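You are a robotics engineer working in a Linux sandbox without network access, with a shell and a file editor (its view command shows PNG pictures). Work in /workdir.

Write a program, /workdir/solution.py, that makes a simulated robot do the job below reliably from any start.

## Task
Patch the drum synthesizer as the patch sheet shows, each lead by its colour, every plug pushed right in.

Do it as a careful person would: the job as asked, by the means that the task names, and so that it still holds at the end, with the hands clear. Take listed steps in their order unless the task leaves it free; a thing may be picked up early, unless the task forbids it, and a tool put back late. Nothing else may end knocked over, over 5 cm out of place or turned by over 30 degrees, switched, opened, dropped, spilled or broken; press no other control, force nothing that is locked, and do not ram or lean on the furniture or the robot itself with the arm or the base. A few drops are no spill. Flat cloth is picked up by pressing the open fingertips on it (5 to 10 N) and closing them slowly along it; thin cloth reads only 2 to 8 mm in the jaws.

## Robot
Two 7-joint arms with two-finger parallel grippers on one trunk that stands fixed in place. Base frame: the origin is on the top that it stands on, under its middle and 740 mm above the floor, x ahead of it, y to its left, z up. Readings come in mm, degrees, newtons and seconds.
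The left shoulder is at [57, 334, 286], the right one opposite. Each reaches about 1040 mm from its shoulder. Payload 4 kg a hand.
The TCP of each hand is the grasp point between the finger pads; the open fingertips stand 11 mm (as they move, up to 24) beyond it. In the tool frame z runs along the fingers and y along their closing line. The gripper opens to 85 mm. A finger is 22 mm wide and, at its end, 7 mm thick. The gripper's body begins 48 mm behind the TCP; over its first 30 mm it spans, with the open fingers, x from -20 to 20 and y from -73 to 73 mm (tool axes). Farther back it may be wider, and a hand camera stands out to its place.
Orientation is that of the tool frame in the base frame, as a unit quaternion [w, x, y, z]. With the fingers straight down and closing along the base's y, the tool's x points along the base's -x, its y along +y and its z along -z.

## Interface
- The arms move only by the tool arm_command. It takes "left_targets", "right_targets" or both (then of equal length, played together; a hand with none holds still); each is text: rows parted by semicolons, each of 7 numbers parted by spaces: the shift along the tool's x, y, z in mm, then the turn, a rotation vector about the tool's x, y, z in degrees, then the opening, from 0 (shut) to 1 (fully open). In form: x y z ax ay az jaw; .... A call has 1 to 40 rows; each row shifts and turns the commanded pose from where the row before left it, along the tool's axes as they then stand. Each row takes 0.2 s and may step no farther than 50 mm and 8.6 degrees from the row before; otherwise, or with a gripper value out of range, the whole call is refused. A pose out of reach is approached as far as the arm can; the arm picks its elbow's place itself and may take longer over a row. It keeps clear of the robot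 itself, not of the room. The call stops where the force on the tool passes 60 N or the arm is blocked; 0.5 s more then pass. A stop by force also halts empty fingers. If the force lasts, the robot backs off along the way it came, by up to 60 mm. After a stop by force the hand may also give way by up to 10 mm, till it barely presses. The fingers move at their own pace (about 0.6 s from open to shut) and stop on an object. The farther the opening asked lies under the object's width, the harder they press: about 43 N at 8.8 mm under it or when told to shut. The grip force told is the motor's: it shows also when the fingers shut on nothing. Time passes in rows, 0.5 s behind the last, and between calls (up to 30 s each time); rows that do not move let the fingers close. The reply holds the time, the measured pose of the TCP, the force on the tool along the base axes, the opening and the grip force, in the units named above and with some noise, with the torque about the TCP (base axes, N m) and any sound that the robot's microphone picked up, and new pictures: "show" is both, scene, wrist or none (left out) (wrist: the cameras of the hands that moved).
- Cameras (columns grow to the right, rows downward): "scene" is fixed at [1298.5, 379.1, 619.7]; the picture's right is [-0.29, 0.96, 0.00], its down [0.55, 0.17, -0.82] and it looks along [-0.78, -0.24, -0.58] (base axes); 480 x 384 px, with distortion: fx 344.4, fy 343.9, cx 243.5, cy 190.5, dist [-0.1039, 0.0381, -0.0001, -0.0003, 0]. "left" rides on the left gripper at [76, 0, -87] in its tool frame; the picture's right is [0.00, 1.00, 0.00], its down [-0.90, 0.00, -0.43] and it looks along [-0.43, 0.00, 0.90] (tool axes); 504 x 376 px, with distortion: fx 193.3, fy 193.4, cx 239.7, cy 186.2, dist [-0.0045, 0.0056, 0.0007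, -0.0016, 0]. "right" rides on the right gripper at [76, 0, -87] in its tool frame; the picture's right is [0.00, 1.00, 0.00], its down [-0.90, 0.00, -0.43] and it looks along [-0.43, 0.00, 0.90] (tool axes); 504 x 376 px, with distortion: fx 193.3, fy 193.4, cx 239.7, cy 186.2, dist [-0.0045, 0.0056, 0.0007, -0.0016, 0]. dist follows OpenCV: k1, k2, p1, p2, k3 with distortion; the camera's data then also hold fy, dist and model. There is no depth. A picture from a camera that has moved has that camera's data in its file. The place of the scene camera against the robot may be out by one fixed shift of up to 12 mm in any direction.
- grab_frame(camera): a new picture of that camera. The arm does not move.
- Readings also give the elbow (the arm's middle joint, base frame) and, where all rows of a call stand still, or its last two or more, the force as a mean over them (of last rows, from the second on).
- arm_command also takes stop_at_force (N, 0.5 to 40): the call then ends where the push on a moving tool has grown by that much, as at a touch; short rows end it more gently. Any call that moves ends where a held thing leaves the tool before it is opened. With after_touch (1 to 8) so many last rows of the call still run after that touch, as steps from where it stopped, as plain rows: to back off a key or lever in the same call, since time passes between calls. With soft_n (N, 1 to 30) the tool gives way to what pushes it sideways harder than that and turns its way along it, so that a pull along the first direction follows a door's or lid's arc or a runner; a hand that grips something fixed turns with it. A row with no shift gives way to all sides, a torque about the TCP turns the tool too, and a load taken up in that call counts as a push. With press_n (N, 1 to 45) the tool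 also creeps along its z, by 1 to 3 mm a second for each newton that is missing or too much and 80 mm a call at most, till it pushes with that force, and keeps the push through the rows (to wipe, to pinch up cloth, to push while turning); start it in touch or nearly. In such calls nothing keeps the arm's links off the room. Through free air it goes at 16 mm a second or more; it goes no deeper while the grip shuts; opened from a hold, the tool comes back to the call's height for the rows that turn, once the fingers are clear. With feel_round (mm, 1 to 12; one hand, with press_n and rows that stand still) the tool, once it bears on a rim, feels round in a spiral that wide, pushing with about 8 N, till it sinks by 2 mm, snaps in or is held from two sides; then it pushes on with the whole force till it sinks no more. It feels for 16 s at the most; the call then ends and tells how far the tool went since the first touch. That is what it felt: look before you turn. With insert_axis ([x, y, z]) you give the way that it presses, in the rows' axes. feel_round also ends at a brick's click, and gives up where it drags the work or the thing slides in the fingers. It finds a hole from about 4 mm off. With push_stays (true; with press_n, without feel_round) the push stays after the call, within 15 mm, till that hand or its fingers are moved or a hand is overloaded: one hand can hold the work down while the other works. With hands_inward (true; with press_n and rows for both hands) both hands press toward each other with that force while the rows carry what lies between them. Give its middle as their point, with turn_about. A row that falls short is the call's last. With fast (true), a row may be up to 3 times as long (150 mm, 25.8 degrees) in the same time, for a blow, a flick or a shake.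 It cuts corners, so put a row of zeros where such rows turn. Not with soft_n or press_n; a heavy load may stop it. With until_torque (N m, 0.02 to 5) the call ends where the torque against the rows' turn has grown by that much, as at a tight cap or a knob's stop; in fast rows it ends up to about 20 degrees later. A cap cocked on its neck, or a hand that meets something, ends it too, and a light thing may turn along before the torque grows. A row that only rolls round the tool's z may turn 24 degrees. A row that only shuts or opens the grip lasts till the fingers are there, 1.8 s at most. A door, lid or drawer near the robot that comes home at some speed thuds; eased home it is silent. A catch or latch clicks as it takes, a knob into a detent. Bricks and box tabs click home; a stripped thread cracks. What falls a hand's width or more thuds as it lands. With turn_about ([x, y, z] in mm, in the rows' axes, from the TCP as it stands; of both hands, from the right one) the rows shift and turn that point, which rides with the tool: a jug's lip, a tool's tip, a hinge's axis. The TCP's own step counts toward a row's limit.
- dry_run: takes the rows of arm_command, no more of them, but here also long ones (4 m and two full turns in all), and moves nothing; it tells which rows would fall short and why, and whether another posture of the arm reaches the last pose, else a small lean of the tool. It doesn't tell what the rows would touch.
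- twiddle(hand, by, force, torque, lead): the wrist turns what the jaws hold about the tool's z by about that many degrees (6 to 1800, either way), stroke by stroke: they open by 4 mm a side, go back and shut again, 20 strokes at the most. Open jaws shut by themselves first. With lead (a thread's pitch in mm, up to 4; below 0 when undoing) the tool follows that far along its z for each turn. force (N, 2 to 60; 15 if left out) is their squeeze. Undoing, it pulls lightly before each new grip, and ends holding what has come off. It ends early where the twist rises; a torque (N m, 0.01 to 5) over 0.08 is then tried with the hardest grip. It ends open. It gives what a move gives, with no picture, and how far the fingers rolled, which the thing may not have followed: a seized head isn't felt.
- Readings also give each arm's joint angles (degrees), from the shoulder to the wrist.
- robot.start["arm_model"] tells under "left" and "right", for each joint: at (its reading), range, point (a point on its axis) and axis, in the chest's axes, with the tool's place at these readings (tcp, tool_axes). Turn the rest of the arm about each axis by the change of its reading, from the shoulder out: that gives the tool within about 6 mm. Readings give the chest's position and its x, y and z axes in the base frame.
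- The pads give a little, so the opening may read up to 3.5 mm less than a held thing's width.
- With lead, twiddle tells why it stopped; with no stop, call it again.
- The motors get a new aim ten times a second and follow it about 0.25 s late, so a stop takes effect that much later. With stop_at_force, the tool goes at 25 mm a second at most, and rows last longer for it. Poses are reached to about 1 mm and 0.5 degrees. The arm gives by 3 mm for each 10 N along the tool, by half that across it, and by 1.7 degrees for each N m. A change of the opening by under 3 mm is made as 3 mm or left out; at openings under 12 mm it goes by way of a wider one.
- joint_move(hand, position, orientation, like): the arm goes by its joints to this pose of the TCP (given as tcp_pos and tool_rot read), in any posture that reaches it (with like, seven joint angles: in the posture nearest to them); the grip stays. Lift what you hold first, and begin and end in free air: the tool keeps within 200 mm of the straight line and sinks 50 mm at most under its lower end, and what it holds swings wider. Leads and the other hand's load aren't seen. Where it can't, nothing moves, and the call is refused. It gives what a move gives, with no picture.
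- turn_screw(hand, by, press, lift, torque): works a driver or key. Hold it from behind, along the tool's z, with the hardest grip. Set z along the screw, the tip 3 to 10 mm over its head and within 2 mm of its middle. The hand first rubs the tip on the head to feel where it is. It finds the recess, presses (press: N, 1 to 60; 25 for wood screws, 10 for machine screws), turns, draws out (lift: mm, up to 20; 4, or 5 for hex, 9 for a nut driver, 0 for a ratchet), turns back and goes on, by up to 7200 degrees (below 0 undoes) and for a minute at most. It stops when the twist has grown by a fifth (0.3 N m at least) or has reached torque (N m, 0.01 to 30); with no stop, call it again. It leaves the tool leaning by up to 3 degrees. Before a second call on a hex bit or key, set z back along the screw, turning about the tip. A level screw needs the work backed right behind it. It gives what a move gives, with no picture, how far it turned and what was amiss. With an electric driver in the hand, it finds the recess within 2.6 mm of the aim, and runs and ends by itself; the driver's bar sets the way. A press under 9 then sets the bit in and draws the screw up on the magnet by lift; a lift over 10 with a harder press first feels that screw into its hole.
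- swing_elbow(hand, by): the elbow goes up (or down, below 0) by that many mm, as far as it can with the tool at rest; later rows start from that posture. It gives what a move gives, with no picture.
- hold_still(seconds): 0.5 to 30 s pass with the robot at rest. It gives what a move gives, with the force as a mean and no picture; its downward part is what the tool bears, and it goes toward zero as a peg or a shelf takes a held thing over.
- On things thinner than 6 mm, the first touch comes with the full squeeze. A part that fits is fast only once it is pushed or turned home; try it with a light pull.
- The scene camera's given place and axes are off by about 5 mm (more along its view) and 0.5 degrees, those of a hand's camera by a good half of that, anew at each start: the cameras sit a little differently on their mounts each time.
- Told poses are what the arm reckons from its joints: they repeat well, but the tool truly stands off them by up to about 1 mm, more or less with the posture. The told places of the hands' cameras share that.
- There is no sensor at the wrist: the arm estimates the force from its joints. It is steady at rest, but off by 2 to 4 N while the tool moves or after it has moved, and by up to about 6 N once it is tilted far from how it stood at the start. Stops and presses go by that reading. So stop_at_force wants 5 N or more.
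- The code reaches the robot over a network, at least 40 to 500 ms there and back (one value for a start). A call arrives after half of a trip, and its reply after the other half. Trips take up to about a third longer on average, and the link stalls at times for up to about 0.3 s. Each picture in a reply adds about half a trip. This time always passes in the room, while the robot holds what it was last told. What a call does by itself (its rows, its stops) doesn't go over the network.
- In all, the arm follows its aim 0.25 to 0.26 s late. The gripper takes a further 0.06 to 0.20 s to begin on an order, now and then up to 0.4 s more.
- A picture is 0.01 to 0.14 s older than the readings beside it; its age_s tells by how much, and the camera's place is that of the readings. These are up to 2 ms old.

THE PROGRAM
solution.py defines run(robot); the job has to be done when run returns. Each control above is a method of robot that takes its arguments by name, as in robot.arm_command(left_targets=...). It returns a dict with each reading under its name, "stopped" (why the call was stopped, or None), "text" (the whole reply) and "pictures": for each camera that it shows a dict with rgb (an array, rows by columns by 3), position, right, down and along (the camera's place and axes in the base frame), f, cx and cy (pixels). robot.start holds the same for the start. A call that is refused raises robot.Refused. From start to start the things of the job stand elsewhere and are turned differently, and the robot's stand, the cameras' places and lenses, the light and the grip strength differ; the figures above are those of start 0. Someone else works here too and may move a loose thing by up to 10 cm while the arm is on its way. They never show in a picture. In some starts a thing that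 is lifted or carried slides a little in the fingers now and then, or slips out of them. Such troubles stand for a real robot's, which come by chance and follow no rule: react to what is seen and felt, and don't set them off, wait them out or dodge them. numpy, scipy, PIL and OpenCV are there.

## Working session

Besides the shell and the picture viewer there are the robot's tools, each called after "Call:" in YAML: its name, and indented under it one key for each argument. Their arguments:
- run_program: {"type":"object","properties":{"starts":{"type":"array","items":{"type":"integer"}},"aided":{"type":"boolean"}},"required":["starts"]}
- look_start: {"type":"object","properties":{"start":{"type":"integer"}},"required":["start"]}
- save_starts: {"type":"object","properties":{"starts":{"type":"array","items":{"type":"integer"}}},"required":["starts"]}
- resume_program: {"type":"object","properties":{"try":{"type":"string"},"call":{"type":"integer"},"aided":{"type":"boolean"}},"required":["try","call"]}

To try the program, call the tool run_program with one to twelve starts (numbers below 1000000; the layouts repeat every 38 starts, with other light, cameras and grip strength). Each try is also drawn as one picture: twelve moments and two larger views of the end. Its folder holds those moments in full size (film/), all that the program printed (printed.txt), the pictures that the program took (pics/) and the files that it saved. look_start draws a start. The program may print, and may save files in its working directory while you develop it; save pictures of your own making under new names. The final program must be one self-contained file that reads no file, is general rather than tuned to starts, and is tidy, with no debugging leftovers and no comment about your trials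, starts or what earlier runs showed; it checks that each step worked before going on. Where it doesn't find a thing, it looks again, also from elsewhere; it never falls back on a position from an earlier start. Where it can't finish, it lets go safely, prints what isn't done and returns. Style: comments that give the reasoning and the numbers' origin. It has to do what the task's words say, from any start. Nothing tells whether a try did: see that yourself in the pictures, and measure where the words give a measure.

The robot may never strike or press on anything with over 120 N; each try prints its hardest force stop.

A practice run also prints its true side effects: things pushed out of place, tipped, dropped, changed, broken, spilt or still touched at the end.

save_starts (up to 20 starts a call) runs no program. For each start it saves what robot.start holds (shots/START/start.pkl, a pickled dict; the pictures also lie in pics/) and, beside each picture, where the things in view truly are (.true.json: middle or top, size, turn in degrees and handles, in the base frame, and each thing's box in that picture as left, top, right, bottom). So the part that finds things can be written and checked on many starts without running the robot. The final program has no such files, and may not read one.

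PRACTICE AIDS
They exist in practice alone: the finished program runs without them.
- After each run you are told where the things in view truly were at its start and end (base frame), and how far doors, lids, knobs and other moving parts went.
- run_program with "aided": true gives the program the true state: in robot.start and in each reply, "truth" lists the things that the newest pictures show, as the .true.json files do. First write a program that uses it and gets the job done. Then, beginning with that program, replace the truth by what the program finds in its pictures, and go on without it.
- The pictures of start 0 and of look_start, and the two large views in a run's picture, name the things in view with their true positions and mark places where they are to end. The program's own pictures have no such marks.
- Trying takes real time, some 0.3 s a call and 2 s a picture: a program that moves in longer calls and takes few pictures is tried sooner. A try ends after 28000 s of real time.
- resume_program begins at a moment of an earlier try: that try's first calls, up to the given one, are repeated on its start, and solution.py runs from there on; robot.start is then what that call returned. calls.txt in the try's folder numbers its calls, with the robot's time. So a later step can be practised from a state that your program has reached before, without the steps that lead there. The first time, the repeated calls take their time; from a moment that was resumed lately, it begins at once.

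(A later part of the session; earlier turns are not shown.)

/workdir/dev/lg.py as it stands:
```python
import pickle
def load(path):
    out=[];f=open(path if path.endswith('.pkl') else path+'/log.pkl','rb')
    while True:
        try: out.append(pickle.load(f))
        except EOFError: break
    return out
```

```bash
cd /workdir; cat src/30_panel.py; cat dev/rec.py dev/off.py dev/hp.py dev/seat.py dev/n.sh dev/pics.py dev/calls.py dev/mkstate.py dev/lim.py
```

```text
# ---------------------------------------------------------------------------
# The synthesizer and its patch sheet. Both carry the same drawing; its sizes
# were measured in calibrated pictures. On the drawing u runs to the right and
# v to the front, from the first jack of the first module.
# ---------------------------------------------------------------------------

JACK_PITCH = np.array([56.0, 46.0])
JACKS = list(itertools.product(range(4), range(4)))     # (module, row)
KNOB_V = -47.0
PANEL_Z = 61.0                                          # a 50 mm case on an 11 mm board
BOARD_Z = 11.0
DRAWING_MIDDLE = np.array([84.0, 48.0])
MODULE_COLOURS = np.array([(238, 220, 178), (172, 190, 190), (235, 186, 146), (186, 196, 138)], np.float32)
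MOUNT_ERROR = np.repeat([2.0, 0.3], 3)                  # as the interface tells them
POSTURE_ERROR = np.repeat([0.6, 0.12], 3)
SHEET_SCALE = 1.08
SHEET_LEAN = 30.0
SHEET_EDGES = ((-48.0, -114.0), (378.0, 191.0))         # an A3 page, in mm from its first jack


def drawing(u, v, frame):
    """The panel's coloured modules, jacks and knobs inside a frame of one colour."""
    module = np.clip(np.round(u / JACK_PITCH[0]), 0, 3)
    row = np.clip(np.round(v / JACK_PITCH[1]), 0, 3)
    du = u - module * JACK_PITCH[0]
    image = MODULE_COLOURS[module.astype(int)]
    image[np.hypot(du, v - row * JACK_PITCH[1]) < 5.5] = 70
    image[np.hypot(du, v - KNOB_V) < 10.5] = 50
    off = np.maximum(np.abs(u - DRAWING_MIDDLE[0]) - 112, np.abs(v - DRAWING_MIDDLE[1]) - 116)
    image[off > 0] = 50
    image[off > 6] = frame
    return image, (off < 11).astype(np.float32)


def tints(rgb):
    """Log brightness and two log colour ratios: a cast only shifts these."""
    r, g, b = np.moveaxis(np.log(rgb + 12.0), -1, 0)
    return np.stack([(r + g + b) / 6, (r - b) * 2, (g - (r + b) / 2) * 4], -1).astype(np.float32)


def likeness(image, template, mask):
    """Normalised correlation of a masked colour template at every place."""
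    n = mask.sum()
    template = (template - np.tensordot(mask, template, 2) / n) * mask[..., None]
    power = cv2.matchTemplate((image * image).sum(2), mask, cv2.TM_CCORR)
    for channel in cv2.split(image):
        power -= cv2.matchTemplate(channel, mask, cv2.TM_CCORR) ** 2 / n
    match = cv2.matchTemplate(image, template.astype(np.float32), cv2.TM_CCORR)
    return match / np.sqrt(np.maximum(power, n * 0.02) * (template ** 2).sum())


def peak(scores):
    """The highest value and its column and row, to a fraction of a cell."""
    j, i = np.unravel_index(scores.argmax(), scores.shape)
    place = np.array([i, j], float)
    for k, line in enumerate((scores[j, max(i - 1, 0):i + 2], scores[max(j - 1, 0):j + 2, i])):
        if len(line) == 3:
            place[k] += (line[0] - line[2]) / (2 * (line[0] + line[2] - 2 * line[1]) - 1e-9)
    return scores[j, i], place


class Panel:
    """Where the synthesizer stands."""

    def __init__(self, origin, yaw):
        self.origin, self.yaw = np.array(origin, float), yaw
        self.right, self.front = heading(yaw), heading(yaw - 90)

    def place(self, u, v, z=None):
        p = self.origin + u * self.right + v * self.front
        return p if z is None else np.array([p[0], p[1], z])

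    def jack(self, jack):
        return self.place(*JACK_PITCH * jack)

    def grid(self, us, vs):
        return plane_grid(self.origin, self.right, self.front, us, vs)

    def local(self, points):
        """Points as u, v and the height over the table."""
        return (points - self.origin * (1, 1, 0)) @ np.array([self.right, self.front, UP]).T

    @property
    def middle(self):
        return self.place(*DRAWING_MIDDLE)

    @staticmethod
    def around(middle, yaw):
        return Panel(middle - Panel(np.zeros(3), yaw).middle, yaw)

    def moved(self, shift, swing):
        return Panel.around(self.middle + (*shift, 0), self.yaw + swing)


def search_panel(view, middle, reach, yaws, cell):
    """Looks for the panel in a top view of its plane; gives a score and a Panel."""
    n = int(175 / cell)
    span = np.arange(-int(reach / cell) - n, int(reach / cell) + n + 1) * cell
    grid = plane_grid(np.array([*middle[:2], PANEL_Z]), heading(0), heading(90), span, span)
    image = tints(view.sample(view.rgb, grid))
    seen = view.sample(view.seen, grid) > 0.5
    if not seen.any():
        return 0.0, None
    image[~seen] = image[seen].mean(0)
    offsets = plane_grid(np.zeros(3), heading(0), heading(90), *[np.arange(-n, n + 1) * cell] * 2)
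    best = 0.0, None
    for yaw in yaws:
        right, front = heading(yaw), heading(yaw - 90)
        template, mask = drawing(offsets @ right + DRAWING_MIDDLE[0], offsets @ front + DRAWING_MIDDLE[1], 50)
        score, place = peak(likeness(image, tints(cv2.GaussianBlur(template, (0, 0), 0.8)), mask))
        if score > best[0]:
            best = score, Panel.around(grid[n, n] + (*place * cell, 0), yaw)
    return best


def spot_jacks(view, panel, reach, jacks=JACKS):
    """The pixels of the empty jacks that lie within reach of where they should."""
    cell, half = 0.5, 10.0
    span = np.arange(-half - reach, half + reach + cell / 2, cell)
    grey = view.rgb.mean(2)
    found = {}
    for jack in jacks:
        centre = panel.jack(jack)
        grid = plane_grid(centre, panel.right, panel.front, span, span)
        n = int(round(reach / cell))
        if view.sample(view.seen, grid[n:-n, n:-n]).min() < 0.5:
            continue
        # A 7 mm hole in a grey 15 mm ring, blurred as the camera's pixels blur it.
        r = np.hypot(*np.meshgrid(span[n:-n], span[n:-n]))
        ring = np.select([r < 3.5, r < 7.5], [0.0, 0.55], 1.0).astype(np.float32)
        pixels = view.project([centre, centre + panel.right, centre + panel.front])
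        blur = np.clip(0.8 / cell / np.linalg.norm(pixels[1:] - pixels[0], axis=1), 0.7, 6)
        ring = cv2.GaussianBlur(ring, (0, 0), blur[0], sigmaY=blur[1])
        score, place = peak(cv2.matchTemplate(view.sample(grey, grid), ring, cv2.TM_CCOEFF_NORMED))
        du, dv = place * cell - reach
        if score > 0.85 and max(abs(du), abs(dv)) < reach - cell:
            found[jack] = view.project(centre + du * panel.right + dv * panel.front)
    return found


def jack_misses(view, panel, jacks):
    """In units of the 0.25 pixels to which a jack is found."""
    return (view.project([panel.jack(j) for j in jacks]) - list(jacks.values())).ravel() / 0.25


def adjust(panel, sightings, mount_error=np.zeros(6)):
    """Fits the panel's pose to the jacks seen in views, and with it the camera's
    mount, by as much as that may be off.

    Each view may be off a little by itself, since the arm stands off its told
    pose. Gives the panel, the mount's change and the rms miss in pixels.
    """
    spread = np.r_[10.0, 10.0, 2.0, mount_error, np.tile(POSTURE_ERROR, len(sightings))]

    def unpack(offsets):
        x = offsets * spread
        return panel.moved(x[:2], x[2]), x[3:9], x[9:].reshape(-1, 6)

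    def misses(offsets):
        trial, mount, postures = unpack(offsets)
        for (view, _), posture in zip(sightings, postures):
            view.correct(mount + posture)
        return np.concatenate([jack_misses(view, trial, jacks) for view, jacks in sightings] + [offsets])

    best = least_squares(misses, spread * 0, loss='soft_l1').x
    return *unpack(best)[:2], 0.25 * np.sqrt(np.mean(misses(best)[:-len(spread)] ** 2))


def white_balance(views, face):
    """The gains that give the modules on the panel or the sheet their own colours.
    Glare only adds light, so the darker half of the samples is used."""
    steps = np.arange(4)
    grid = face.grid(np.add.outer(steps * JACK_PITCH[0], (-18, 18)).ravel(), steps * JACK_PITCH[1])
    ratios = np.vstack([(view.sample(view.rgb, grid) / np.repeat(MODULE_COLOURS, 2, 0))
                        [view.sample(view.seen, grid) > 0.5] for view in views])
    if len(ratios) < 8:
        return np.ones(3, np.float32)
    level = ratios.mean(1)
    return (1 / np.median(ratios[level <= np.median(level)], 0)).astype(np.float32)


class Sheet:
    """Where the patch sheet stands: its first jack, its turn and its lean."""

    def __init__(self, origin, yaw, lean):
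        self.origin, self.yaw, self.lean = np.array(origin, float), yaw, lean
        self.right = heading(yaw)
        self.down = heading(yaw - 90) * np.sin(np.radians(lean)) - UP * np.cos(np.radians(lean))
        self.normal = np.cross(self.down, self.right)

    def grid(self, us, vs):
        return plane_grid(self.origin, self.right * SHEET_SCALE, self.down * SHEET_SCALE, us, vs)

    @property
    def corners(self):
        return plane_grid(self.origin, self.right, self.down, *zip(*SHEET_EDGES)).reshape(-1, 3)

    def distance(self, points):
        """From the page, and from the stand that fills the wedge behind it."""
        (left, top), (right, bottom) = SHEET_EDGES
        local = (points - self.origin) @ np.array([self.right, self.down, self.normal]).T
        depth = 5 + np.clip(local[..., 1] - top, 0, None) * np.tan(np.radians(self.lean))
        local[..., 2] = np.where(local[..., 2] < 0, np.minimum(local[..., 2] + depth, 0), local[..., 2])
        return box_distance(local, (left, top, -1), (right, bottom + 20, 1))


def search_sheet(view, panel):
    """Looks for the sheet, which stands on the table behind the synthesizer."""
    cell = 4.0
    us, vs = np.arange(-44, 213, cell), np.arange(-80, 177, cell)
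    template, mask = drawing(*np.meshgrid(us, vs), (225, 205, 185))
    template = tints(cv2.GaussianBlur(template, (0, 0), 0.8))
    # The dots, which differ from patch to patch, are left out of the match.
    for jack in JACKS:
        mask[np.hypot(*np.meshgrid(us - jack[0] * JACK_PITCH[0], vs - jack[1] * JACK_PITCH[1])) < 13] = 0
    image = tints(view.rgb)
    best = 0.0, None
    wide, tall = np.arange(-500, 400, cell), np.arange(-120, 217, cell)
    height = SHEET_EDGES[1][1] * np.cos(np.radians(SHEET_LEAN))
    for swing, v in itertools.product(range(-24, 25, 4), range(-400, -150, 15)):
        sheet = Sheet(panel.place(-200, v, height), panel.yaw + swing, SHEET_LEAN)
        score, place = peak(likeness(view.sample(image, sheet.grid(wide, tall)), template, mask))
        if score > best[0]:
            du, dv = place * cell + (wide[0] - us[0], tall[0] - vs[0])
            best = score, Sheet(sheet.grid([du], [dv])[0, 0], sheet.yaw, sheet.lean)
    if best[1] is None:
        return best

    def unlike(x):
        return -likeness(view.sample(image, Sheet(x[:3], *x[3:]).grid(us, vs)), template, mask)[0, 0]

    x = np.r_[best[1].origin, best[1].yaw, best[1].lean]
    fit = minimize(unlike, x, method='Nelder-Mead', options=dict(
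        initial_simplex=np.vstack([x, x + np.diag([6, 6, 6, 3, 3])]), xatol=0.2, fatol=1e-4))
    return -fit.fun, Sheet(fit.x[:3], *fit.x[3:])


import pickle as _pk, time as _tm, traceback as _tb, base64 as _b64, zlib as _zl
_R=[None]
def note(*a):
    def f(x):
        if isinstance(x,(float,np.floating)): return '%.2f'%x
        return str(x).replace('array','').replace('\n',' ').replace('np.float64','')
    r=_R[0];print('#%d %.0fs'%(r.n,r.t) if r else '',*[f(x) for x in a],flush=True)
class _Rec:
    def __init__(s,robot):
        s._r=robot;s.start=robot.start;s.Refused=robot.Refused;s._f=open('log.pkl','wb');s._put('start',{},robot.start);s.n=0;s.t=0;_R[0]=s
    def _put(s,n,k,r): _pk.dump((n,k,r),s._f);s._f.flush()
    def __getattr__(s,n):
        f=getattr(s._r,n)
        def g(**k):
            s.n+=1
            try: r=f(**k)
            except s.Refused as e: s._put(n,k,{'refused':str(e)});raise
            s.t=r.get('time',s.t);s._put(n,k,r);return r
        return g
def _pan(p): return (p.origin.tolist(),float(p.yaw))
def _dump(j):
    r=j.room
    return dict(panel=_pan(r.panel),board=_pan(r.board),sheet=(r.sheet.origin.tolist(),float(r.sheet.yaw),float(r.sheet.lean)),seated=dict(r.seated),
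      lying={c:[(p.middle.tolist(),p.axis.tolist()) for p in P] for c,P in r.lying.items()},tried=[(a.tolist(),b) for a,b in j.tried],
      patch=j.patch,where={c:p.tolist() for c,p in j.whereabouts.items()},setbacks=dict(j.setbacks),home=sorted(j.home),
      arms=[(a.name,a.mount.tolist(),a.gains.tolist(),float(a.opening)) for a in (j.hand,j.idle)])
def _load(j,d):
    r=j.room=Room(Panel(*d['panel']));r.board=Panel(*d['board']);r.sheet=Sheet(*d['sheet']);r.seated=d['seated']
    r.lying={c:[Plug(np.array(a),np.array(b)) for a,b in P] for c,P in d['lying'].items()};j.tried=[(np.array(a),b) for a,b in d.get('tried',[])]
    j.patch=d['patch'];j.whereabouts={c:np.array(p) for c,p in d['where'].items()};j.setbacks.update(d.get('setbacks',{}));j.home=set(d['home'])
    for a,(n,m,g,o) in zip((j.hand,j.idle),d['arms']): a.mount=np.array(m);a.gains=np.array(g,np.float32);a.opening=o
_STATE=None
_plug_one=Job.plug_one
def _po(j,colour):
    open('states.txt','a').write('%d %s %r\n'%(_R[0].n,colour,_dump(j)));note('=== step',colour)
    return _plug_one(j,colour)
Job.plug_one=_po
_prep=Job.prepare
Job.prepare=lambda j:_load(j,_STATE) if _STATE else _prep(j)
_run=run
def run(robot):
    np.set_printoptions(precision=1,suppress=True,linewidth=250)
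    import sys,io
    out=sys.stdout;sys.stdout=open('notes.txt','w')
    t=_tm.time();c=_tm.process_time()
    try: _run(_Rec(robot))
    except Exception: print(_tb.format_exc())
    finally:
        sys.stdout.close();sys.stdout=out;lines=open('notes.txt').read().splitlines()
        print(sum('TROUBLE' in l for l in lines),'troubles;',' / '.join(l for l in lines if not l.startswith('#'))[-400:],'; real %.0f cpu %.0f'%(_tm.time()-t,_tm.process_time()-c))
"""offline helpers"""
import sys,glob,pickle,json,numpy as np
sys.path.insert(0,'/workdir/dev')
from lg import load
src=''.join(open(f).read() for f in sorted(glob.glob('/workdir/src/*.py')))
open('/tmp/lib_sol.py','w').write(src)
exec(compile(src,'/tmp/lib_sol.py','exec'))
def note(*a): pass
np.set_printoptions(precision=1,suppress=True,linewidth=200)
class Fake:
    class Refused(Exception): pass
    def __init__(s,start): s.start=start
def shot(n): return pickle.load(open(f'/workdir/shots/{n}/start.pkl','rb'))
def states(run): return [(int(l.split(' ',2)[0]),l.split(' ',2)[1],eval(l.split(' ',2)[2])) for l in open(f'/workdir/runs/{run}/states.txt')]
def views_of(run):
    """start, {call: view}, room; calibrated as the run was"""
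    L=load('/workdir/runs/'+run);rd=dict(L[0][2]);arms={n:Arm(Fake(L[0][2]),n,rd) for n in ('left','right')};out={}
    d=states(run)[0][2];cal={n:(np.array(g,np.float32),np.array(m)) for n,m,g,o in d['arms']}
    for i,(n,k,r) in enumerate(L):
        if n=='dry_run' or 'refused' in r: continue
        rd.update(r)
        if n=='grab_frame':
            c=k['camera'];v=View(c,r['pictures'][c],*cal.get(c,()));v.call=i;v.truth=r.get('truth');v.rd=dict(rd)
            if c in arms: v.hide(arms[c].parts())
            out[i]=v
    room=Room(Panel(*d['panel']));room.sheet=Sheet(*d['sheet'])
    return L[0][2],out,room
def notes(run): return open(f'/workdir/runs/{run}/notes.txt').read().splitlines()
# hp.py run:call,call ... crops round the held plug
exec(open('/workdir/dev/held.py').read())
ims=[]
for a in sys.argv[1:]:
    run,cs=a.split(':');st,B,room=views_of(run)
    for c in cs.split(','):
        v=B[int(c)];h=Arm(Fake(st),'left',v.rd)
        im=crop(v,h.p+h.R@np.array([15,0,45.]),75,[],330,0.8);cv2.putText(im,run[9:]+':'+c,(5,18),0,0.55,(0,255,255),2);ims.append(im)
        T=[t for t in (v.truth or []) if 'plug' in t['name'] and np.linalg.norm(np.array(t['centre'])-h.p)<70]
        print(run,c,[(((np.array(t['centre'])-h.p)@h.R).round(1),t.get('tilt')) for t in T])
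sheet(ims,6)
exec(open('/workdir/dev/off.py').read())
import re
for run in sys.argv[1:]:
    L=load('/workdir/runs/'+run);P=Panel(*states(run)[0][2]['panel']);H={}
    for i,(n,k,r) in enumerate(L):
        if n=='grab_frame':
            for t in r.get('truth') or []:
                if 'plug' in t['name']:
                    u,v,z=P.local(np.array(t['centre']));j=(round(u/56),round(v/46))
                    if j in JACKS and np.hypot(u-j[0]*56,v-j[1]*46)<8 and 62<z<82 and t.get('tilt',0)<12:
                        h=H.setdefault(j,[])
                        if not h or abs(h[-1][1]-z)>0.3: h.append((i,float(z)))
    E={};cur=None
    for l in notes(run):
        w=l.split()
        if len(w)>3 and w[2]=='entry': cur=eval(w[3]+w[4])
        if len(w)>3 and w[2]=='eased': E.setdefault(cur,[]).append((int(w[0][1:]),float(w[3])))
    print(run,'median %.1f'%np.median([e[-1][1] for e in E.values()]),' '.join('%.1f'%e[-1][1] for j,e in E.items() if all(abs(z-65)<.6 for _,z in H.get(j,[(0,0)]))))
    for j,e in E.items():
        if not all(abs(z-65)<.6 for _,z in H.get(j,[(0,0)])) or len(e)>1: print('   ',j,e,H.get(j))
#!/bin/bash
# n.sh run first last [exclude-regex]
awk -v a=$2 -v b=$3 '{n=substr($1,2)+0} n>=a&&n<=b' runs/$1/notes.txt | grep -v -E "${4:-elbow}" | sed -e 's/, dtype=float32//g' -e 's/stopped in row . (left hand): //' -e 's/; the commanded pose is now the measured one//' -e 's/(left hand): //' -e 's/the force on the tool changed by as much/F/' -e 's/it sank and bears again, or is held from two sides/sank/' -e 's/  */ /g' | cut -c1-${5:-200}
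import sys;sys.path.insert(0,'/workdir/dev')
from lg import load
import cv2,numpy as np
# pics.py run first last [cols scale] : montage of pictures by call number; or run list a,b,c
run=sys.argv[1];L=load('/workdir/runs/'+run)
if ',' in sys.argv[2]: idx=[int(x) for x in sys.argv[2].split(',') if x];rest=sys.argv[3:]
else: idx=range(int(sys.argv[2]),min(len(L),int(sys.argv[3])+1));rest=sys.argv[4:]
cols,sc=(int(rest[0]),float(rest[1])) if rest else (4,0.95);ims=[]
for i in idx:
    n,k,r=L[i]
    for name,p in r.get('pictures',{}).items():
        c=np.zeros((384,504,3),np.uint8);im=p['rgb'][:,:,::-1];c[:im.shape[0],:im.shape[1]]=im
        c=cv2.resize(c,None,fx=sc,fy=sc,interpolation=cv2.INTER_CUBIC);cv2.putText(c,f'{i} {name}',(5,18),0,0.55,(0,255,255),2);ims.append(c)
while len(ims)%cols: ims.append(ims[0]*0)
cv2.imwrite('/workdir/v/a.png',np.vstack([np.hstack(ims[i:i+cols]) for i in range(0,len(ims),cols)]))
import sys;sys.path.insert(0,'/workdir/dev')
from lg import load
import numpy as np
np.set_printoptions(precision=0,suppress=True)
L=load('/workdir/runs/'+sys.argv[1])
for i in range(int(sys.argv[2]),min(len(L),int(sys.argv[3])+1)):
    n,k,r=L[i]
    if n=='dry_run':
        if 'short' in r['text']: print(i,'dry',r['text'][28:130])
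        continue
    if n=='grab_frame': print(i,'pic',k['camera']);continue
    if 'refused' in r: print(i,n,r);continue
    h='right' if 'right_targets' in k or k.get('hand')=='right' else 'left'
    print(i,n[:5],h,k.get(h+'_targets','').count(';')+1,r['time'],np.array(r[h+'_tcp_pos']),'F',np.array(r[h+'_force']),r[h+'_gripper_width'],np.array(r[h+'_joint angles']) if len(sys.argv)>4 else '',(r['stopped'] or '')[:90],[l[:100] for l in r['text'].splitlines() if l.startswith('heard') or 'reach' in l or 'went' in l] or '')
import sys
# mkstate.py run call -> /tmp/state.py with the state saved at that call
for l in open(f'/workdir/runs/{sys.argv[1]}/states.txt'):
    if l.split(' ',1)[0]==sys.argv[2]: open('/tmp/state.py','w').write('_STATE='+l.split(' ',2)[2]);print('ok',l.split(' ',2)[1]);break
else: print('no such state')
_nc=Job.next_colour
Job.next_colour=lambda j:_nc(j) if len(j.room.seated)<2 and sum(j.setbacks.values())<2 else None
```

```bash
cd /workdir; ls runs; for r in $(ls runs | grep ^022); do echo "== $r"; grep -E "TROUBLE|recover" runs/$r/notes.txt | cut -c1-110 | awk '{k=$0; sub(/^#[0-9]+ [0-9]+s/,"",k); if(k!=p) print; p=k}'; tail -1 runs/$r/notes.txt; done
```

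```text
018_start0
018_start10
018_start19
018_start25
018_start31
018_start4
019_start0
020_start0
021_start19
021_start25
021_start4
022_start0
022_start1
022_start10
022_start14
022_start19
022_start25
022_start28
022_start31
022_start4
022_start7
== 022_start0
#637 978s TROUBLE white left hand out of reach, approached as far as the arm can: row 2 (row 2: joint 4, 6 at 
12 seated 12 home
== 022_start1
12 seated 12 home
== 022_start10
#336 631s TROUBLE purple the pin does not find the jack
#341 651s   recover something holds the hand back
#420 804s TROUBLE purple something holds the hand back
#423 808s   recover something holds the hand back
#463 897s TROUBLE purple no loose purple plug is in sight
#595 1163s TROUBLE red the plug is not in the fingers
#614 1194s TROUBLE red the hand did not get down
#700 1371s TROUBLE white the hand did not get down
#723 1407s TROUBLE white the plug is not in the fingers
#835 1627s TROUBLE purple no loose purple plug is in sight
#959 1761s TROUBLE purple no plug can be taken
#994 1849s TROUBLE purple no loose purple plug is in sight
11 seated 11 home
== 022_start14
#593 1021s TROUBLE white no plug can be taken
#690 1220s TROUBLE white the plug is not in its jack
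#711 1266s TROUBLE white the plug is no longer where it was
#733 1327s TROUBLE white the plug is not in the fingers
12 seated 12 home
== 022_start19
#170 338s TROUBLE green the pin does not find the jack
#176 355s   recover something holds the hand back
#335 650s TROUBLE yellow the hand did not get down
#519 985s TROUBLE red there is no way to the jack
#582 1012s TROUBLE red no loose red plug is in sight
#612 1050s TROUBLE red the plug is not in the fingers
12 seated 12 home
== 022_start25
#418 898s TROUBLE red something holds the hand back
12 seated 12 home
== 022_start28
#583 1014s TROUBLE white no plug can be taken
#615 1077s TROUBLE white the plug is not in the fingers
#687 1131s TROUBLE white the plug is no longer where it was
#712 1160s TROUBLE white no plug can be taken
11 seated 11 home
== 022_start31
#480 1068s TROUBLE red there is no room for the hand
#501 1107s TROUBLE red left hand out of reach, approached as far as the arm can: row 6 (row 6: joint 1 at its 
#686 1440s TROUBLE white the hand did not get down
#768 1566s TROUBLE white something holds the hand back
#773 1576s   recover something holds the hand back
#796 1630s TROUBLE white the hand did not get down
#872 1791s TROUBLE white something holds the hand back
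#878 1803s   recover something holds the hand back
12 seated 12 home
== 022_start4
#328 622s TROUBLE purple the plug has turned too far in the fingers
#333 644s   recover something holds the hand back
12 seated 12 home
== 022_start7
#420 799s TROUBLE red no plug can be taken
12 seated 12 home
```

```bash
cd /workdir; dev/n.sh 022_start28 540 1000 'elbow|follow|held' 190 | head -120
```

```text
#564 977s seen white [(([-12., -22., 72.]), 79, -16, ([1.2, 0.8]))]
#573 993s seen white [(([179., 156., 68.]), -83, 0, ([1.3, 0.8]))]
#583 1014s seen white [(([ 42., -29., 70.]), -54, 6, ([1.5, 1. ]))]
#583 1014s TROUBLE white no plug can be taken
#586 1018s === step white
#593 1036s seen white [(([ 67., -39., 69.]), 63, 6, ([1.5, 0.9]))]
#593 1036s TROUBLE white no plug can be taken
#596 1042s === step white
#604 1059s seen white [(([ -7., -20., 70.]), 98, 5, ([ 1.9, -0.4]))]
#607 1059s plan relief 0 Grasp(lean=20, skew=0, flipped=False, handle='relief', bite=(9.0))
#611 1070s take white [-11. -18.2 69.9] [62.7 77.4 -8.9] [-1.5 -4.2 0.4] [1.3]
#614 1076s grip 0.00 19.0 9.30 [ 0.1 -0.6 -0.2] [ 1.3 1.2 -0.5]
#615 1077s TROUBLE white the plug is not in the fingers
#617 1088s === step white
#629 1099s seen white [(([234., -27., 8.]), -82, 5, ([1.8]))]
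#681 1099s plan relief 0 Grasp(lean=0, skew=0, flipped=True, handle='relief', bite=(9.0))
#687 1131s take white [235.1 -26.2 8.4] [-59.4 -79.9 -9.3] [1.7 0.1 0.1] [-2.3]
#687 1131s TROUBLE white the plug is no longer where it was
#690 1141s === step white
#712 1160s seen white [(([ 68., -81., 21.]), 101, -13, ([1.6, 1.3]))]
#712 1160s TROUBLE white no plug can be taken
#723 1163s stop reach, approached as far as the arm can: row 2 (row 2 [578.4 241.3 190.5] -46.74 -17.78 [0.8 0.9 0.2] to [579.6 242.3 208.1]
#724 1164s stop reach, approached as far as the arm can: row 2 (row 2 [578.2 241.7 196.7] -46.20 -17.96 [ 0.7 1. -0.4] to [579.6 242.3 208.1]
#724 1164s hooked [578.2 241.7 196.7] [ 0.7 1. -0.4]
#725 1169s stop reach, approached as far as the arm can: row 17 (row [587.2 217. 146.8] -9.85 -32.88 [ 1.1 -0.2 0.4] to [589.4 216.2 146.7]
#726 1170s stop reach, approached as far as the arm can: row 1 (row 1 [586.8 216.9 146.2] -9.12 -32.85 [ 1.2 -0.9 0.5] to [589.4 216.2 146.7]
#737 1172s stop reach, approached as far as the arm can: row 2 (row 2 [584.6 217.8 155.2] -9.14 -32.74 [ 1.2 -0.7 -1.2] to [586.8 216.9 176.2]
#738 1173s stop reach, approached as far as the arm can: row 1 (row 1 [585. 217.7 159.3] -9.08 -32.14 [ 0.6 -0.3 -0.5] to [586.8 216.9 176.2]
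#738 1173s hooked [585. 217.7 159.3] [ 0.6 -0.3 -0.5]
#739 1175s stop reach, approached as far as the arm can: row 3 (row 3 [588.7 209.5 147.7] -9.55 -32.28 [ 0.2 -1.5 0.7] to [594.2 199.4 136. ]
#740 1179s stop reach, approached as far as the arm can: row 15 (row [596.8 203.6 145.1] -52.24 -12.32 [ 0.6 -0.6 -0.8] to [594.2 199.4 136. ]
#741 1179s stop reach, approached as far as the arm can: row 1 (row 1 [594.7 200.9 143.8] -53.18 -12.28 [-0.1 -0.6 0.2] to [594.2 199.4 136. ]
#752 1182s stop reach, approached as far as the arm can: row 2 (row 2 [592.5 200.6 150.5] -52.52 -11.96 [ 0.3 -0.2 -1.2] to [594.7 200.9 173.8]
#753 1183s stop reach, approached as far as the arm can: row 1 (row 1 [591.1 201. 155.1] -52.51 -12.17 [ 0.7 -0.7 -2.2] to [594.7 200.9 173.8]
#753 1183s hooked [591.1 201. 155.1] [ 0.7 -0.7 -2.2]
#754 1185s stop the arm was blocked (upper arm on someth [599.2 193.4 162.7] -52.22 -11.44 [ 1.1 0.3 -1. ] to [598.5 187.8 136. ]
#758 1201s === step white
#766 1217s seen white [(([ 68., -80., 18.]), 98, -2, ([1.7, 1.5]))]
#766 1217s TROUBLE white no plug can be taken
#777 1220s stop reach, approached as far as the arm can: row 3 (row 3 [575.7 239. 197.9] -46.29 -18.30 [ 0.8 0.2 -0.5] to [577.2 239.8 208.4]
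#778 1221s stop reach, approached as far as the arm can: row 1 (row 1 [575.5 239.1 202. ] -46.42 -17.87 [ 1.4 -0.3 -0.7] to [577.2 239.8 208.4]
#778 1221s hooked [575.5 239.1 202. ] [ 1.4 -0.3 -0.7]
#790 1229s stop reach, approached as far as the arm can: row 2 (row 2 [582.7 215.6 161. ] -10.14 -32.06 [ 0.6 0.6 -0.4] to [584.9 215.9 181. ]
#791 1230s stop reach, approached as far as the arm can: row 1 (row 1 [582.8 215.5 162.8] -10.14 -32.06 [ 0.2 0.6 -0.1] to [584.9 215.9 181. ]
#791 1230s hooked [582.8 215.5 162.8] [ 0.2 0.6 -0.1]
#792 1234s stop reach, approached as far as the arm can: row 17 (row [593. 200.2 140.3] -53.14 -12.48 [ 0.5 0. -0.8] to [592.6 197.9 136. ]
#793 1235s stop reach, approached as far as the arm can: row 1 (row 1 [591.3 199.3 140.1] -53.63 -12.53 [ 0.6 -0.3 -0.2] to [592.6 197.9 136. ]
#804 1238s stop reach, approached as far as the arm can: row 3 (row 3 [588. 197.4 154.6] -53.69 -12.83 [ 0. 0.1 -0.5] to [591.3 199.3 170.1]
#805 1239s stop reach, approached as far as the arm can: row 2 (row 2 [589.5 199.5 159.7] -53.21 -12.07 [-1. -0.9 -1.6] to [591.3 199.3 170.1]
#805 1239s hooked [589.5 199.5 159.7] [-1. -0.9 -1.6]
#809 1254s === step white
#817 1271s seen white [(([ 67., -80., 18.]), 99, -1, ([1.8, 1.3]))]
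#817 1271s TROUBLE white no plug can be taken
#828 1274s stop reach, approached as far as the arm can: row 3 (row 3 [576. 240.9 197.7] -46.13 -18.14 [ 0.8 0.4 -0.6] to [577. 241. 207.9]
#829 1275s stop reach, approached as far as the arm can: row 1 (row 1 [575.9 241. 200.9] -46.13 -18.14 [ 1. 0.9 -0.3] to [577. 241. 207.9]
#829 1275s hooked [575.9 241. 200.9] [ 1. 0.9 -0.3]
#830 1280s stop reach, approached as far as the arm can: row 17 (row [585.7 215.8 150.6] -9.84 -32.66 [ 1.1 -0.1 0. ] to [587.8 215.8 150.9]
#831 1281s stop reach, approached as far as the arm can: row 1 (row 1 [584.7 216.2 150.3] -9.36 -32.77 [1.4 0.2 0.6] to [587.8 215.8 150.9]
#842 1283s stop reach, approached as far as the arm can: row 2 (row 2 [583.7 216.3 159.1] -9.36 -32.77 [1.5 0.5 0.4] to [584.7 216.2 180.3]
#843 1285s stop reach, approached as far as the arm can: row 2 (row 2 [582.7 216.9 169.2] -9.40 -32.14 [ 0.4 0.5 -0.2] to [584.7 216.2 180.3]
#843 1285s hooked [582.7 216.9 169.2] [ 0.4 0.5 -0.2]
#844 1289s stop reach, approached as far as the arm can: row 17 (row [593.4 201.8 140. ] -53.59 -12.07 [ 1. 0.1 -1.3] to [592.6 198.9 136. ]
#845 1290s stop reach, approached as far as the arm can: row 1 (row 1 [592.5 201.8 139.6] -53.60 -12.22 [ 1.1 -0.1 -1.1] to [592.6 198.9 136. ]
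#856 1293s stop reach, approached as far as the arm can: row 2 (row 2 [589.6 199.1 146.3] -54.07 -11.91 [ 1.3 0.1 -0.6] to [592.5 201.8 169.6]
#857 1294s stop reach, approached as far as the arm can: row 1 (row 1 [589.6 199.2 152.1] -53.59 -12.33 [ 1.4 0. -0.8] to [592.5 201.8 169.6]
#857 1294s hooked [589.6 199.2 152.1] [ 1.4 0. -0.8]
#861 1309s === step white
#869 1325s seen white [(([ 69., -80., 24.]), 112, 14, ([1.7, 1.1]))]
#869 1325s TROUBLE white no plug can be taken
#880 1328s stop reach, approached as far as the arm can: row 3 (row 3 [574.4 238.8 197.5] -46.57 -18.39 [ 0.3 0.4 -0.4] to [577. 239.3 207.7]
#881 1329s stop reach, approached as far as the arm can: row 1 (row 1 [574.6 238.7 201.1] -46.18 -17.91 [-0.4 1. -0.3] to [577. 239.3 207.7]
#881 1329s hooked [574.6 238.7 201.1] [-0.4 1. -0.3]
#893 1337s stop reach, approached as far as the arm can: row 2 (row 2 [582.9 215.2 159.5] -10.70 -32.45 [-0.9 0.3 -0.7] to [584.6 215.1 180.7]
#894 1338s stop reach, approached as far as the arm can: row 1 (row 1 [582.7 215.7 163. ] -10.64 -31.96 [-0.6 0.5 -0.6] to [584.6 215.1 180.7]
#894 1338s hooked [582.7 215.7 163. ] [-0.6 0.5 -0.6]
#895 1342s stop reach, approached as far as the arm can: row 17 (row [591.2 199.7 139.4] -53.46 -12.58 [-0.8 -1. -0.6] to [592.6 198. 136. ]
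#896 1343s stop reach, approached as far as the arm can: row 1 (row 1 [590.5 199.3 139. ] -53.98 -12.22 [-0.5 -1. -1. ] to [592.6 198. 136. ]
#907 1346s stop reach, approached as far as the arm can: row 3 (row 3 [587.4 198.4 155.4] -53.43 -12.43 [-1.3 0. -1.6] to [590.5 199.3 169. ]
#908 1347s stop reach, approached as far as the arm can: row 1 (row 1 [587.4 198.6 161.7] -53.44 -12.32 [-0.6 0.6 -0.8] to [590.5 199.3 169. ]
#908 1347s hooked [587.4 198.6 161.7] [-0.6 0.6 -0.8]
#912 1362s === step white
#920 1379s seen white [(([ 67., -80., 18.]), 101, 0, ([1.9, 1.6]))]
#920 1379s TROUBLE white no plug can be taken
#931 1382s stop reach, approached as far as the arm can: row 3 (row 3 [577.2 241.1 197.8] -46.16 -17.72 [ 0.7 0.9 -0.7] to [578.8 240.9 208.2]
#932 1383s stop reach, approached as far as the arm can: row 1 (row 1 [576.4 239.9 201.4] -46.16 -17.72 [ 0.3 1.2 -0.7] to [578.8 240.9 208.2]
#932 1383s hooked [576.4 239.9 201.4] [ 0.3 1.2 -0.7]
#944 1392s stop reach, approached as far as the arm can: row 2 (row 2 [583.8 216.7 160.2] -10.28 -32.07 [1. 0.2 0.5] to [585.5 215.2 180.3]
#945 1392s stop reach, approached as far as the arm can: row 1 (row 1 [583.3 215.6 163. ] -10.28 -32.07 [ 0.6 0. -0.8] to [585.5 215.2 180.3]
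#945 1392s hooked [583.3 215.6 163. ] [ 0.6 0. -0.8]
#946 1397s stop reach, approached as far as the arm can: row 17 (row [592.9 200.9 138.8] -53.37 -12.48 [ 0.4 -1. -0.1] to [593. 198. 136.]
#947 1398s stop reach, approached as far as the arm can: row 1 (row 1 [592.9 200.9 138.5] -53.22 -12.63 [ 0.3 -1. -0.2] to [593. 198. 136.]
#958 1401s stop reach, approached as far as the arm can: row 3 (row 3 [588.6 198. 154.8] -53.71 -12.27 [ 0.8 -1.4 -0.9] to [592.9 200.9 168.5]
#959 1402s stop reach, approached as far as the arm can: row 1 (row 1 [589. 199.4 161.5] -53.19 -12.37 [ 0.4 -0.7 -1.3] to [592.9 200.9 168.5]
#959 1402s hooked [589. 199.4 161.5] [ 0.4 -0.7 -1.3]
#963 1417s === step white
#971 1434s seen white [(([ 67., -79., 19.]), 97, -4, ([1.7, 1.5]))]
#971 1434s TROUBLE white no plug can be taken
#982 1437s stop reach, approached as far as the arm can: row 3 (row 3 [575.4 238.7 197.8] -46.30 -18.09 [ 1.3 -0.7 -2.3] to [576.8 239.3 208.3]
#983 1438s stop reach, approached as far as the arm can: row 1 (row 1 [575.9 239. 202.6] -46.28 -18.04 [ 1.4 0.2 -2.1] to [576.8 239.3 208.3]
#983 1438s hooked [575.9 239. 202.6] [ 1.4 0.2 -2.1]
#995 1446s stop reach, approached as far as the arm can: row 2 (row 2 [583.1 215.3 161.1] -9.63 -32.27 [ 0.3 -1.3 -0.3] to [584.7 214.6 181.4]
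#996 1446s stop reach, approached as far as the arm can: row 1 (row 1 [583.1 215.1 163.8] -9.63 -32.27 [ 0.2 -1.2 0.6] to [584.7 214.6 181.4]
#996 1446s hooked [583.1 215.1 163.8] [ 0.2 -1.2 0.6]
#997 1451s stop reach, approached as far as the arm can: row 17 (row [593.3 200.4 139. ] -52.86 -12.74 [-0.8 -0.3 -0.3] to [592.9 197.6 136. ]
#998 1452s stop reach, approached as far as the arm can: row 1 (row 1 [592.4 199.5 139. ] -53.13 -12.69 [-0.8 0. -0.4] to [592.9 197.6 136. ]
```

```bash
cd /workdir; dev/n.sh 022_start28 380 560 'elbow|follow|held|press|eased' 170 | tail -32; python dev/pics.py 022_start28 380 720 5 0.75; ls runs/022_start28 runs/022_start28/film
```

```text
#382 684s seen red [(([ 319., -137., 7.]), 70, 0, ([3.1, 3.1])), (([315., 33., 7.]), 25, 0, ([1.9, 2.6]))]
#384 684s plan direct 0 Grasp(lean=63, skew=0, flipped=False, handle='barrel', bite=(6.340151490041833))
#388 696s take red [315.4 32.3 7. ] [ 93.5 -35.4 -0.3] [-0.1 0.3 -0. ] [2.5]
#391 702s grip 14.10 24.9 5.89 [ 0.7 -0. 0.5] [ 0.5 0.1 -2.3]
#394 705s carry (1, 0) 140.00 190.00 0 []
#409 739s stop F [564. 171.6 124.9] 122.77 0.05 [ 0.7 -0.8 1. ] to [563.6 171.5 106.5]
#412 744s boost 9.40 7.90 [-13.2 2.8 47.3] None
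#413 745s boost -1.00 7.90 [-6.1 1.8 32.7] heard: snap None
#418 759s === step red
#426 773s seen red [(([ 286., -118., 11.]), 92, 1, ([2.8, 2.9]))]
#428 773s plan direct 0 Grasp(lean=44, skew=0, flipped=False, handle='barrel', bite=(9.0))
#433 785s take red [ 285.6 -118.2 11.1] [73. 68.4 -1.2] [-0.4 0.2 -0. ] [2.8]
#436 791s grip 14.10 24.5 8.66 [ 0.5 -0.1 0.5] [ 0.6 -2.5 -1.1]
#439 794s carry (0, 0) 140.00 190.00 0 [88]
#454 831s stop F [521.4 132.6 124.2] 116.66 -0.10 [0.4 0. 1.6] to [521.5 133.2 106.5]
#461 848s === step white
#495 864s seen white [(([333., -42., 7.]), 34, 2, ([2.5]))]
#497 864s plan direct 0 Grasp(lean=63, skew=0, flipped=False, handle='barrel', bite=(6.8087616248028375))
#503 886s take white [333.8 -42.1 7.5] [ 96.7 -25.2 -3.1] [-0. 0.6 0. ] [2.7]
#506 891s grip 14.10 24.9 6.85 [-0.3 0.3 -0.1] [ 0.1 -0.3 -2.2]
#509 895s carry (2, 3) 125.00 190.00 0 []
#524 935s stop F [698.5 111. 122.3] 106.26 -0.16 [-0.8 -0.4 0.8] to [697.9 110.8 106.5]
#532 953s === step white
runs/022_start28:
calls.txt
film
film.png
log.pkl
notes.txt
pics
printed.txt
solution.py
states.txt

runs/022_start28/film:
00_0s.png
01_53s.png
02_87s.png
03_151s.png
04_218s.png
05_344s.png
06_488s.png
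07_717s.png
08_857s.png
09_1060s.png
10_1246s.png
11_1482s.png
```

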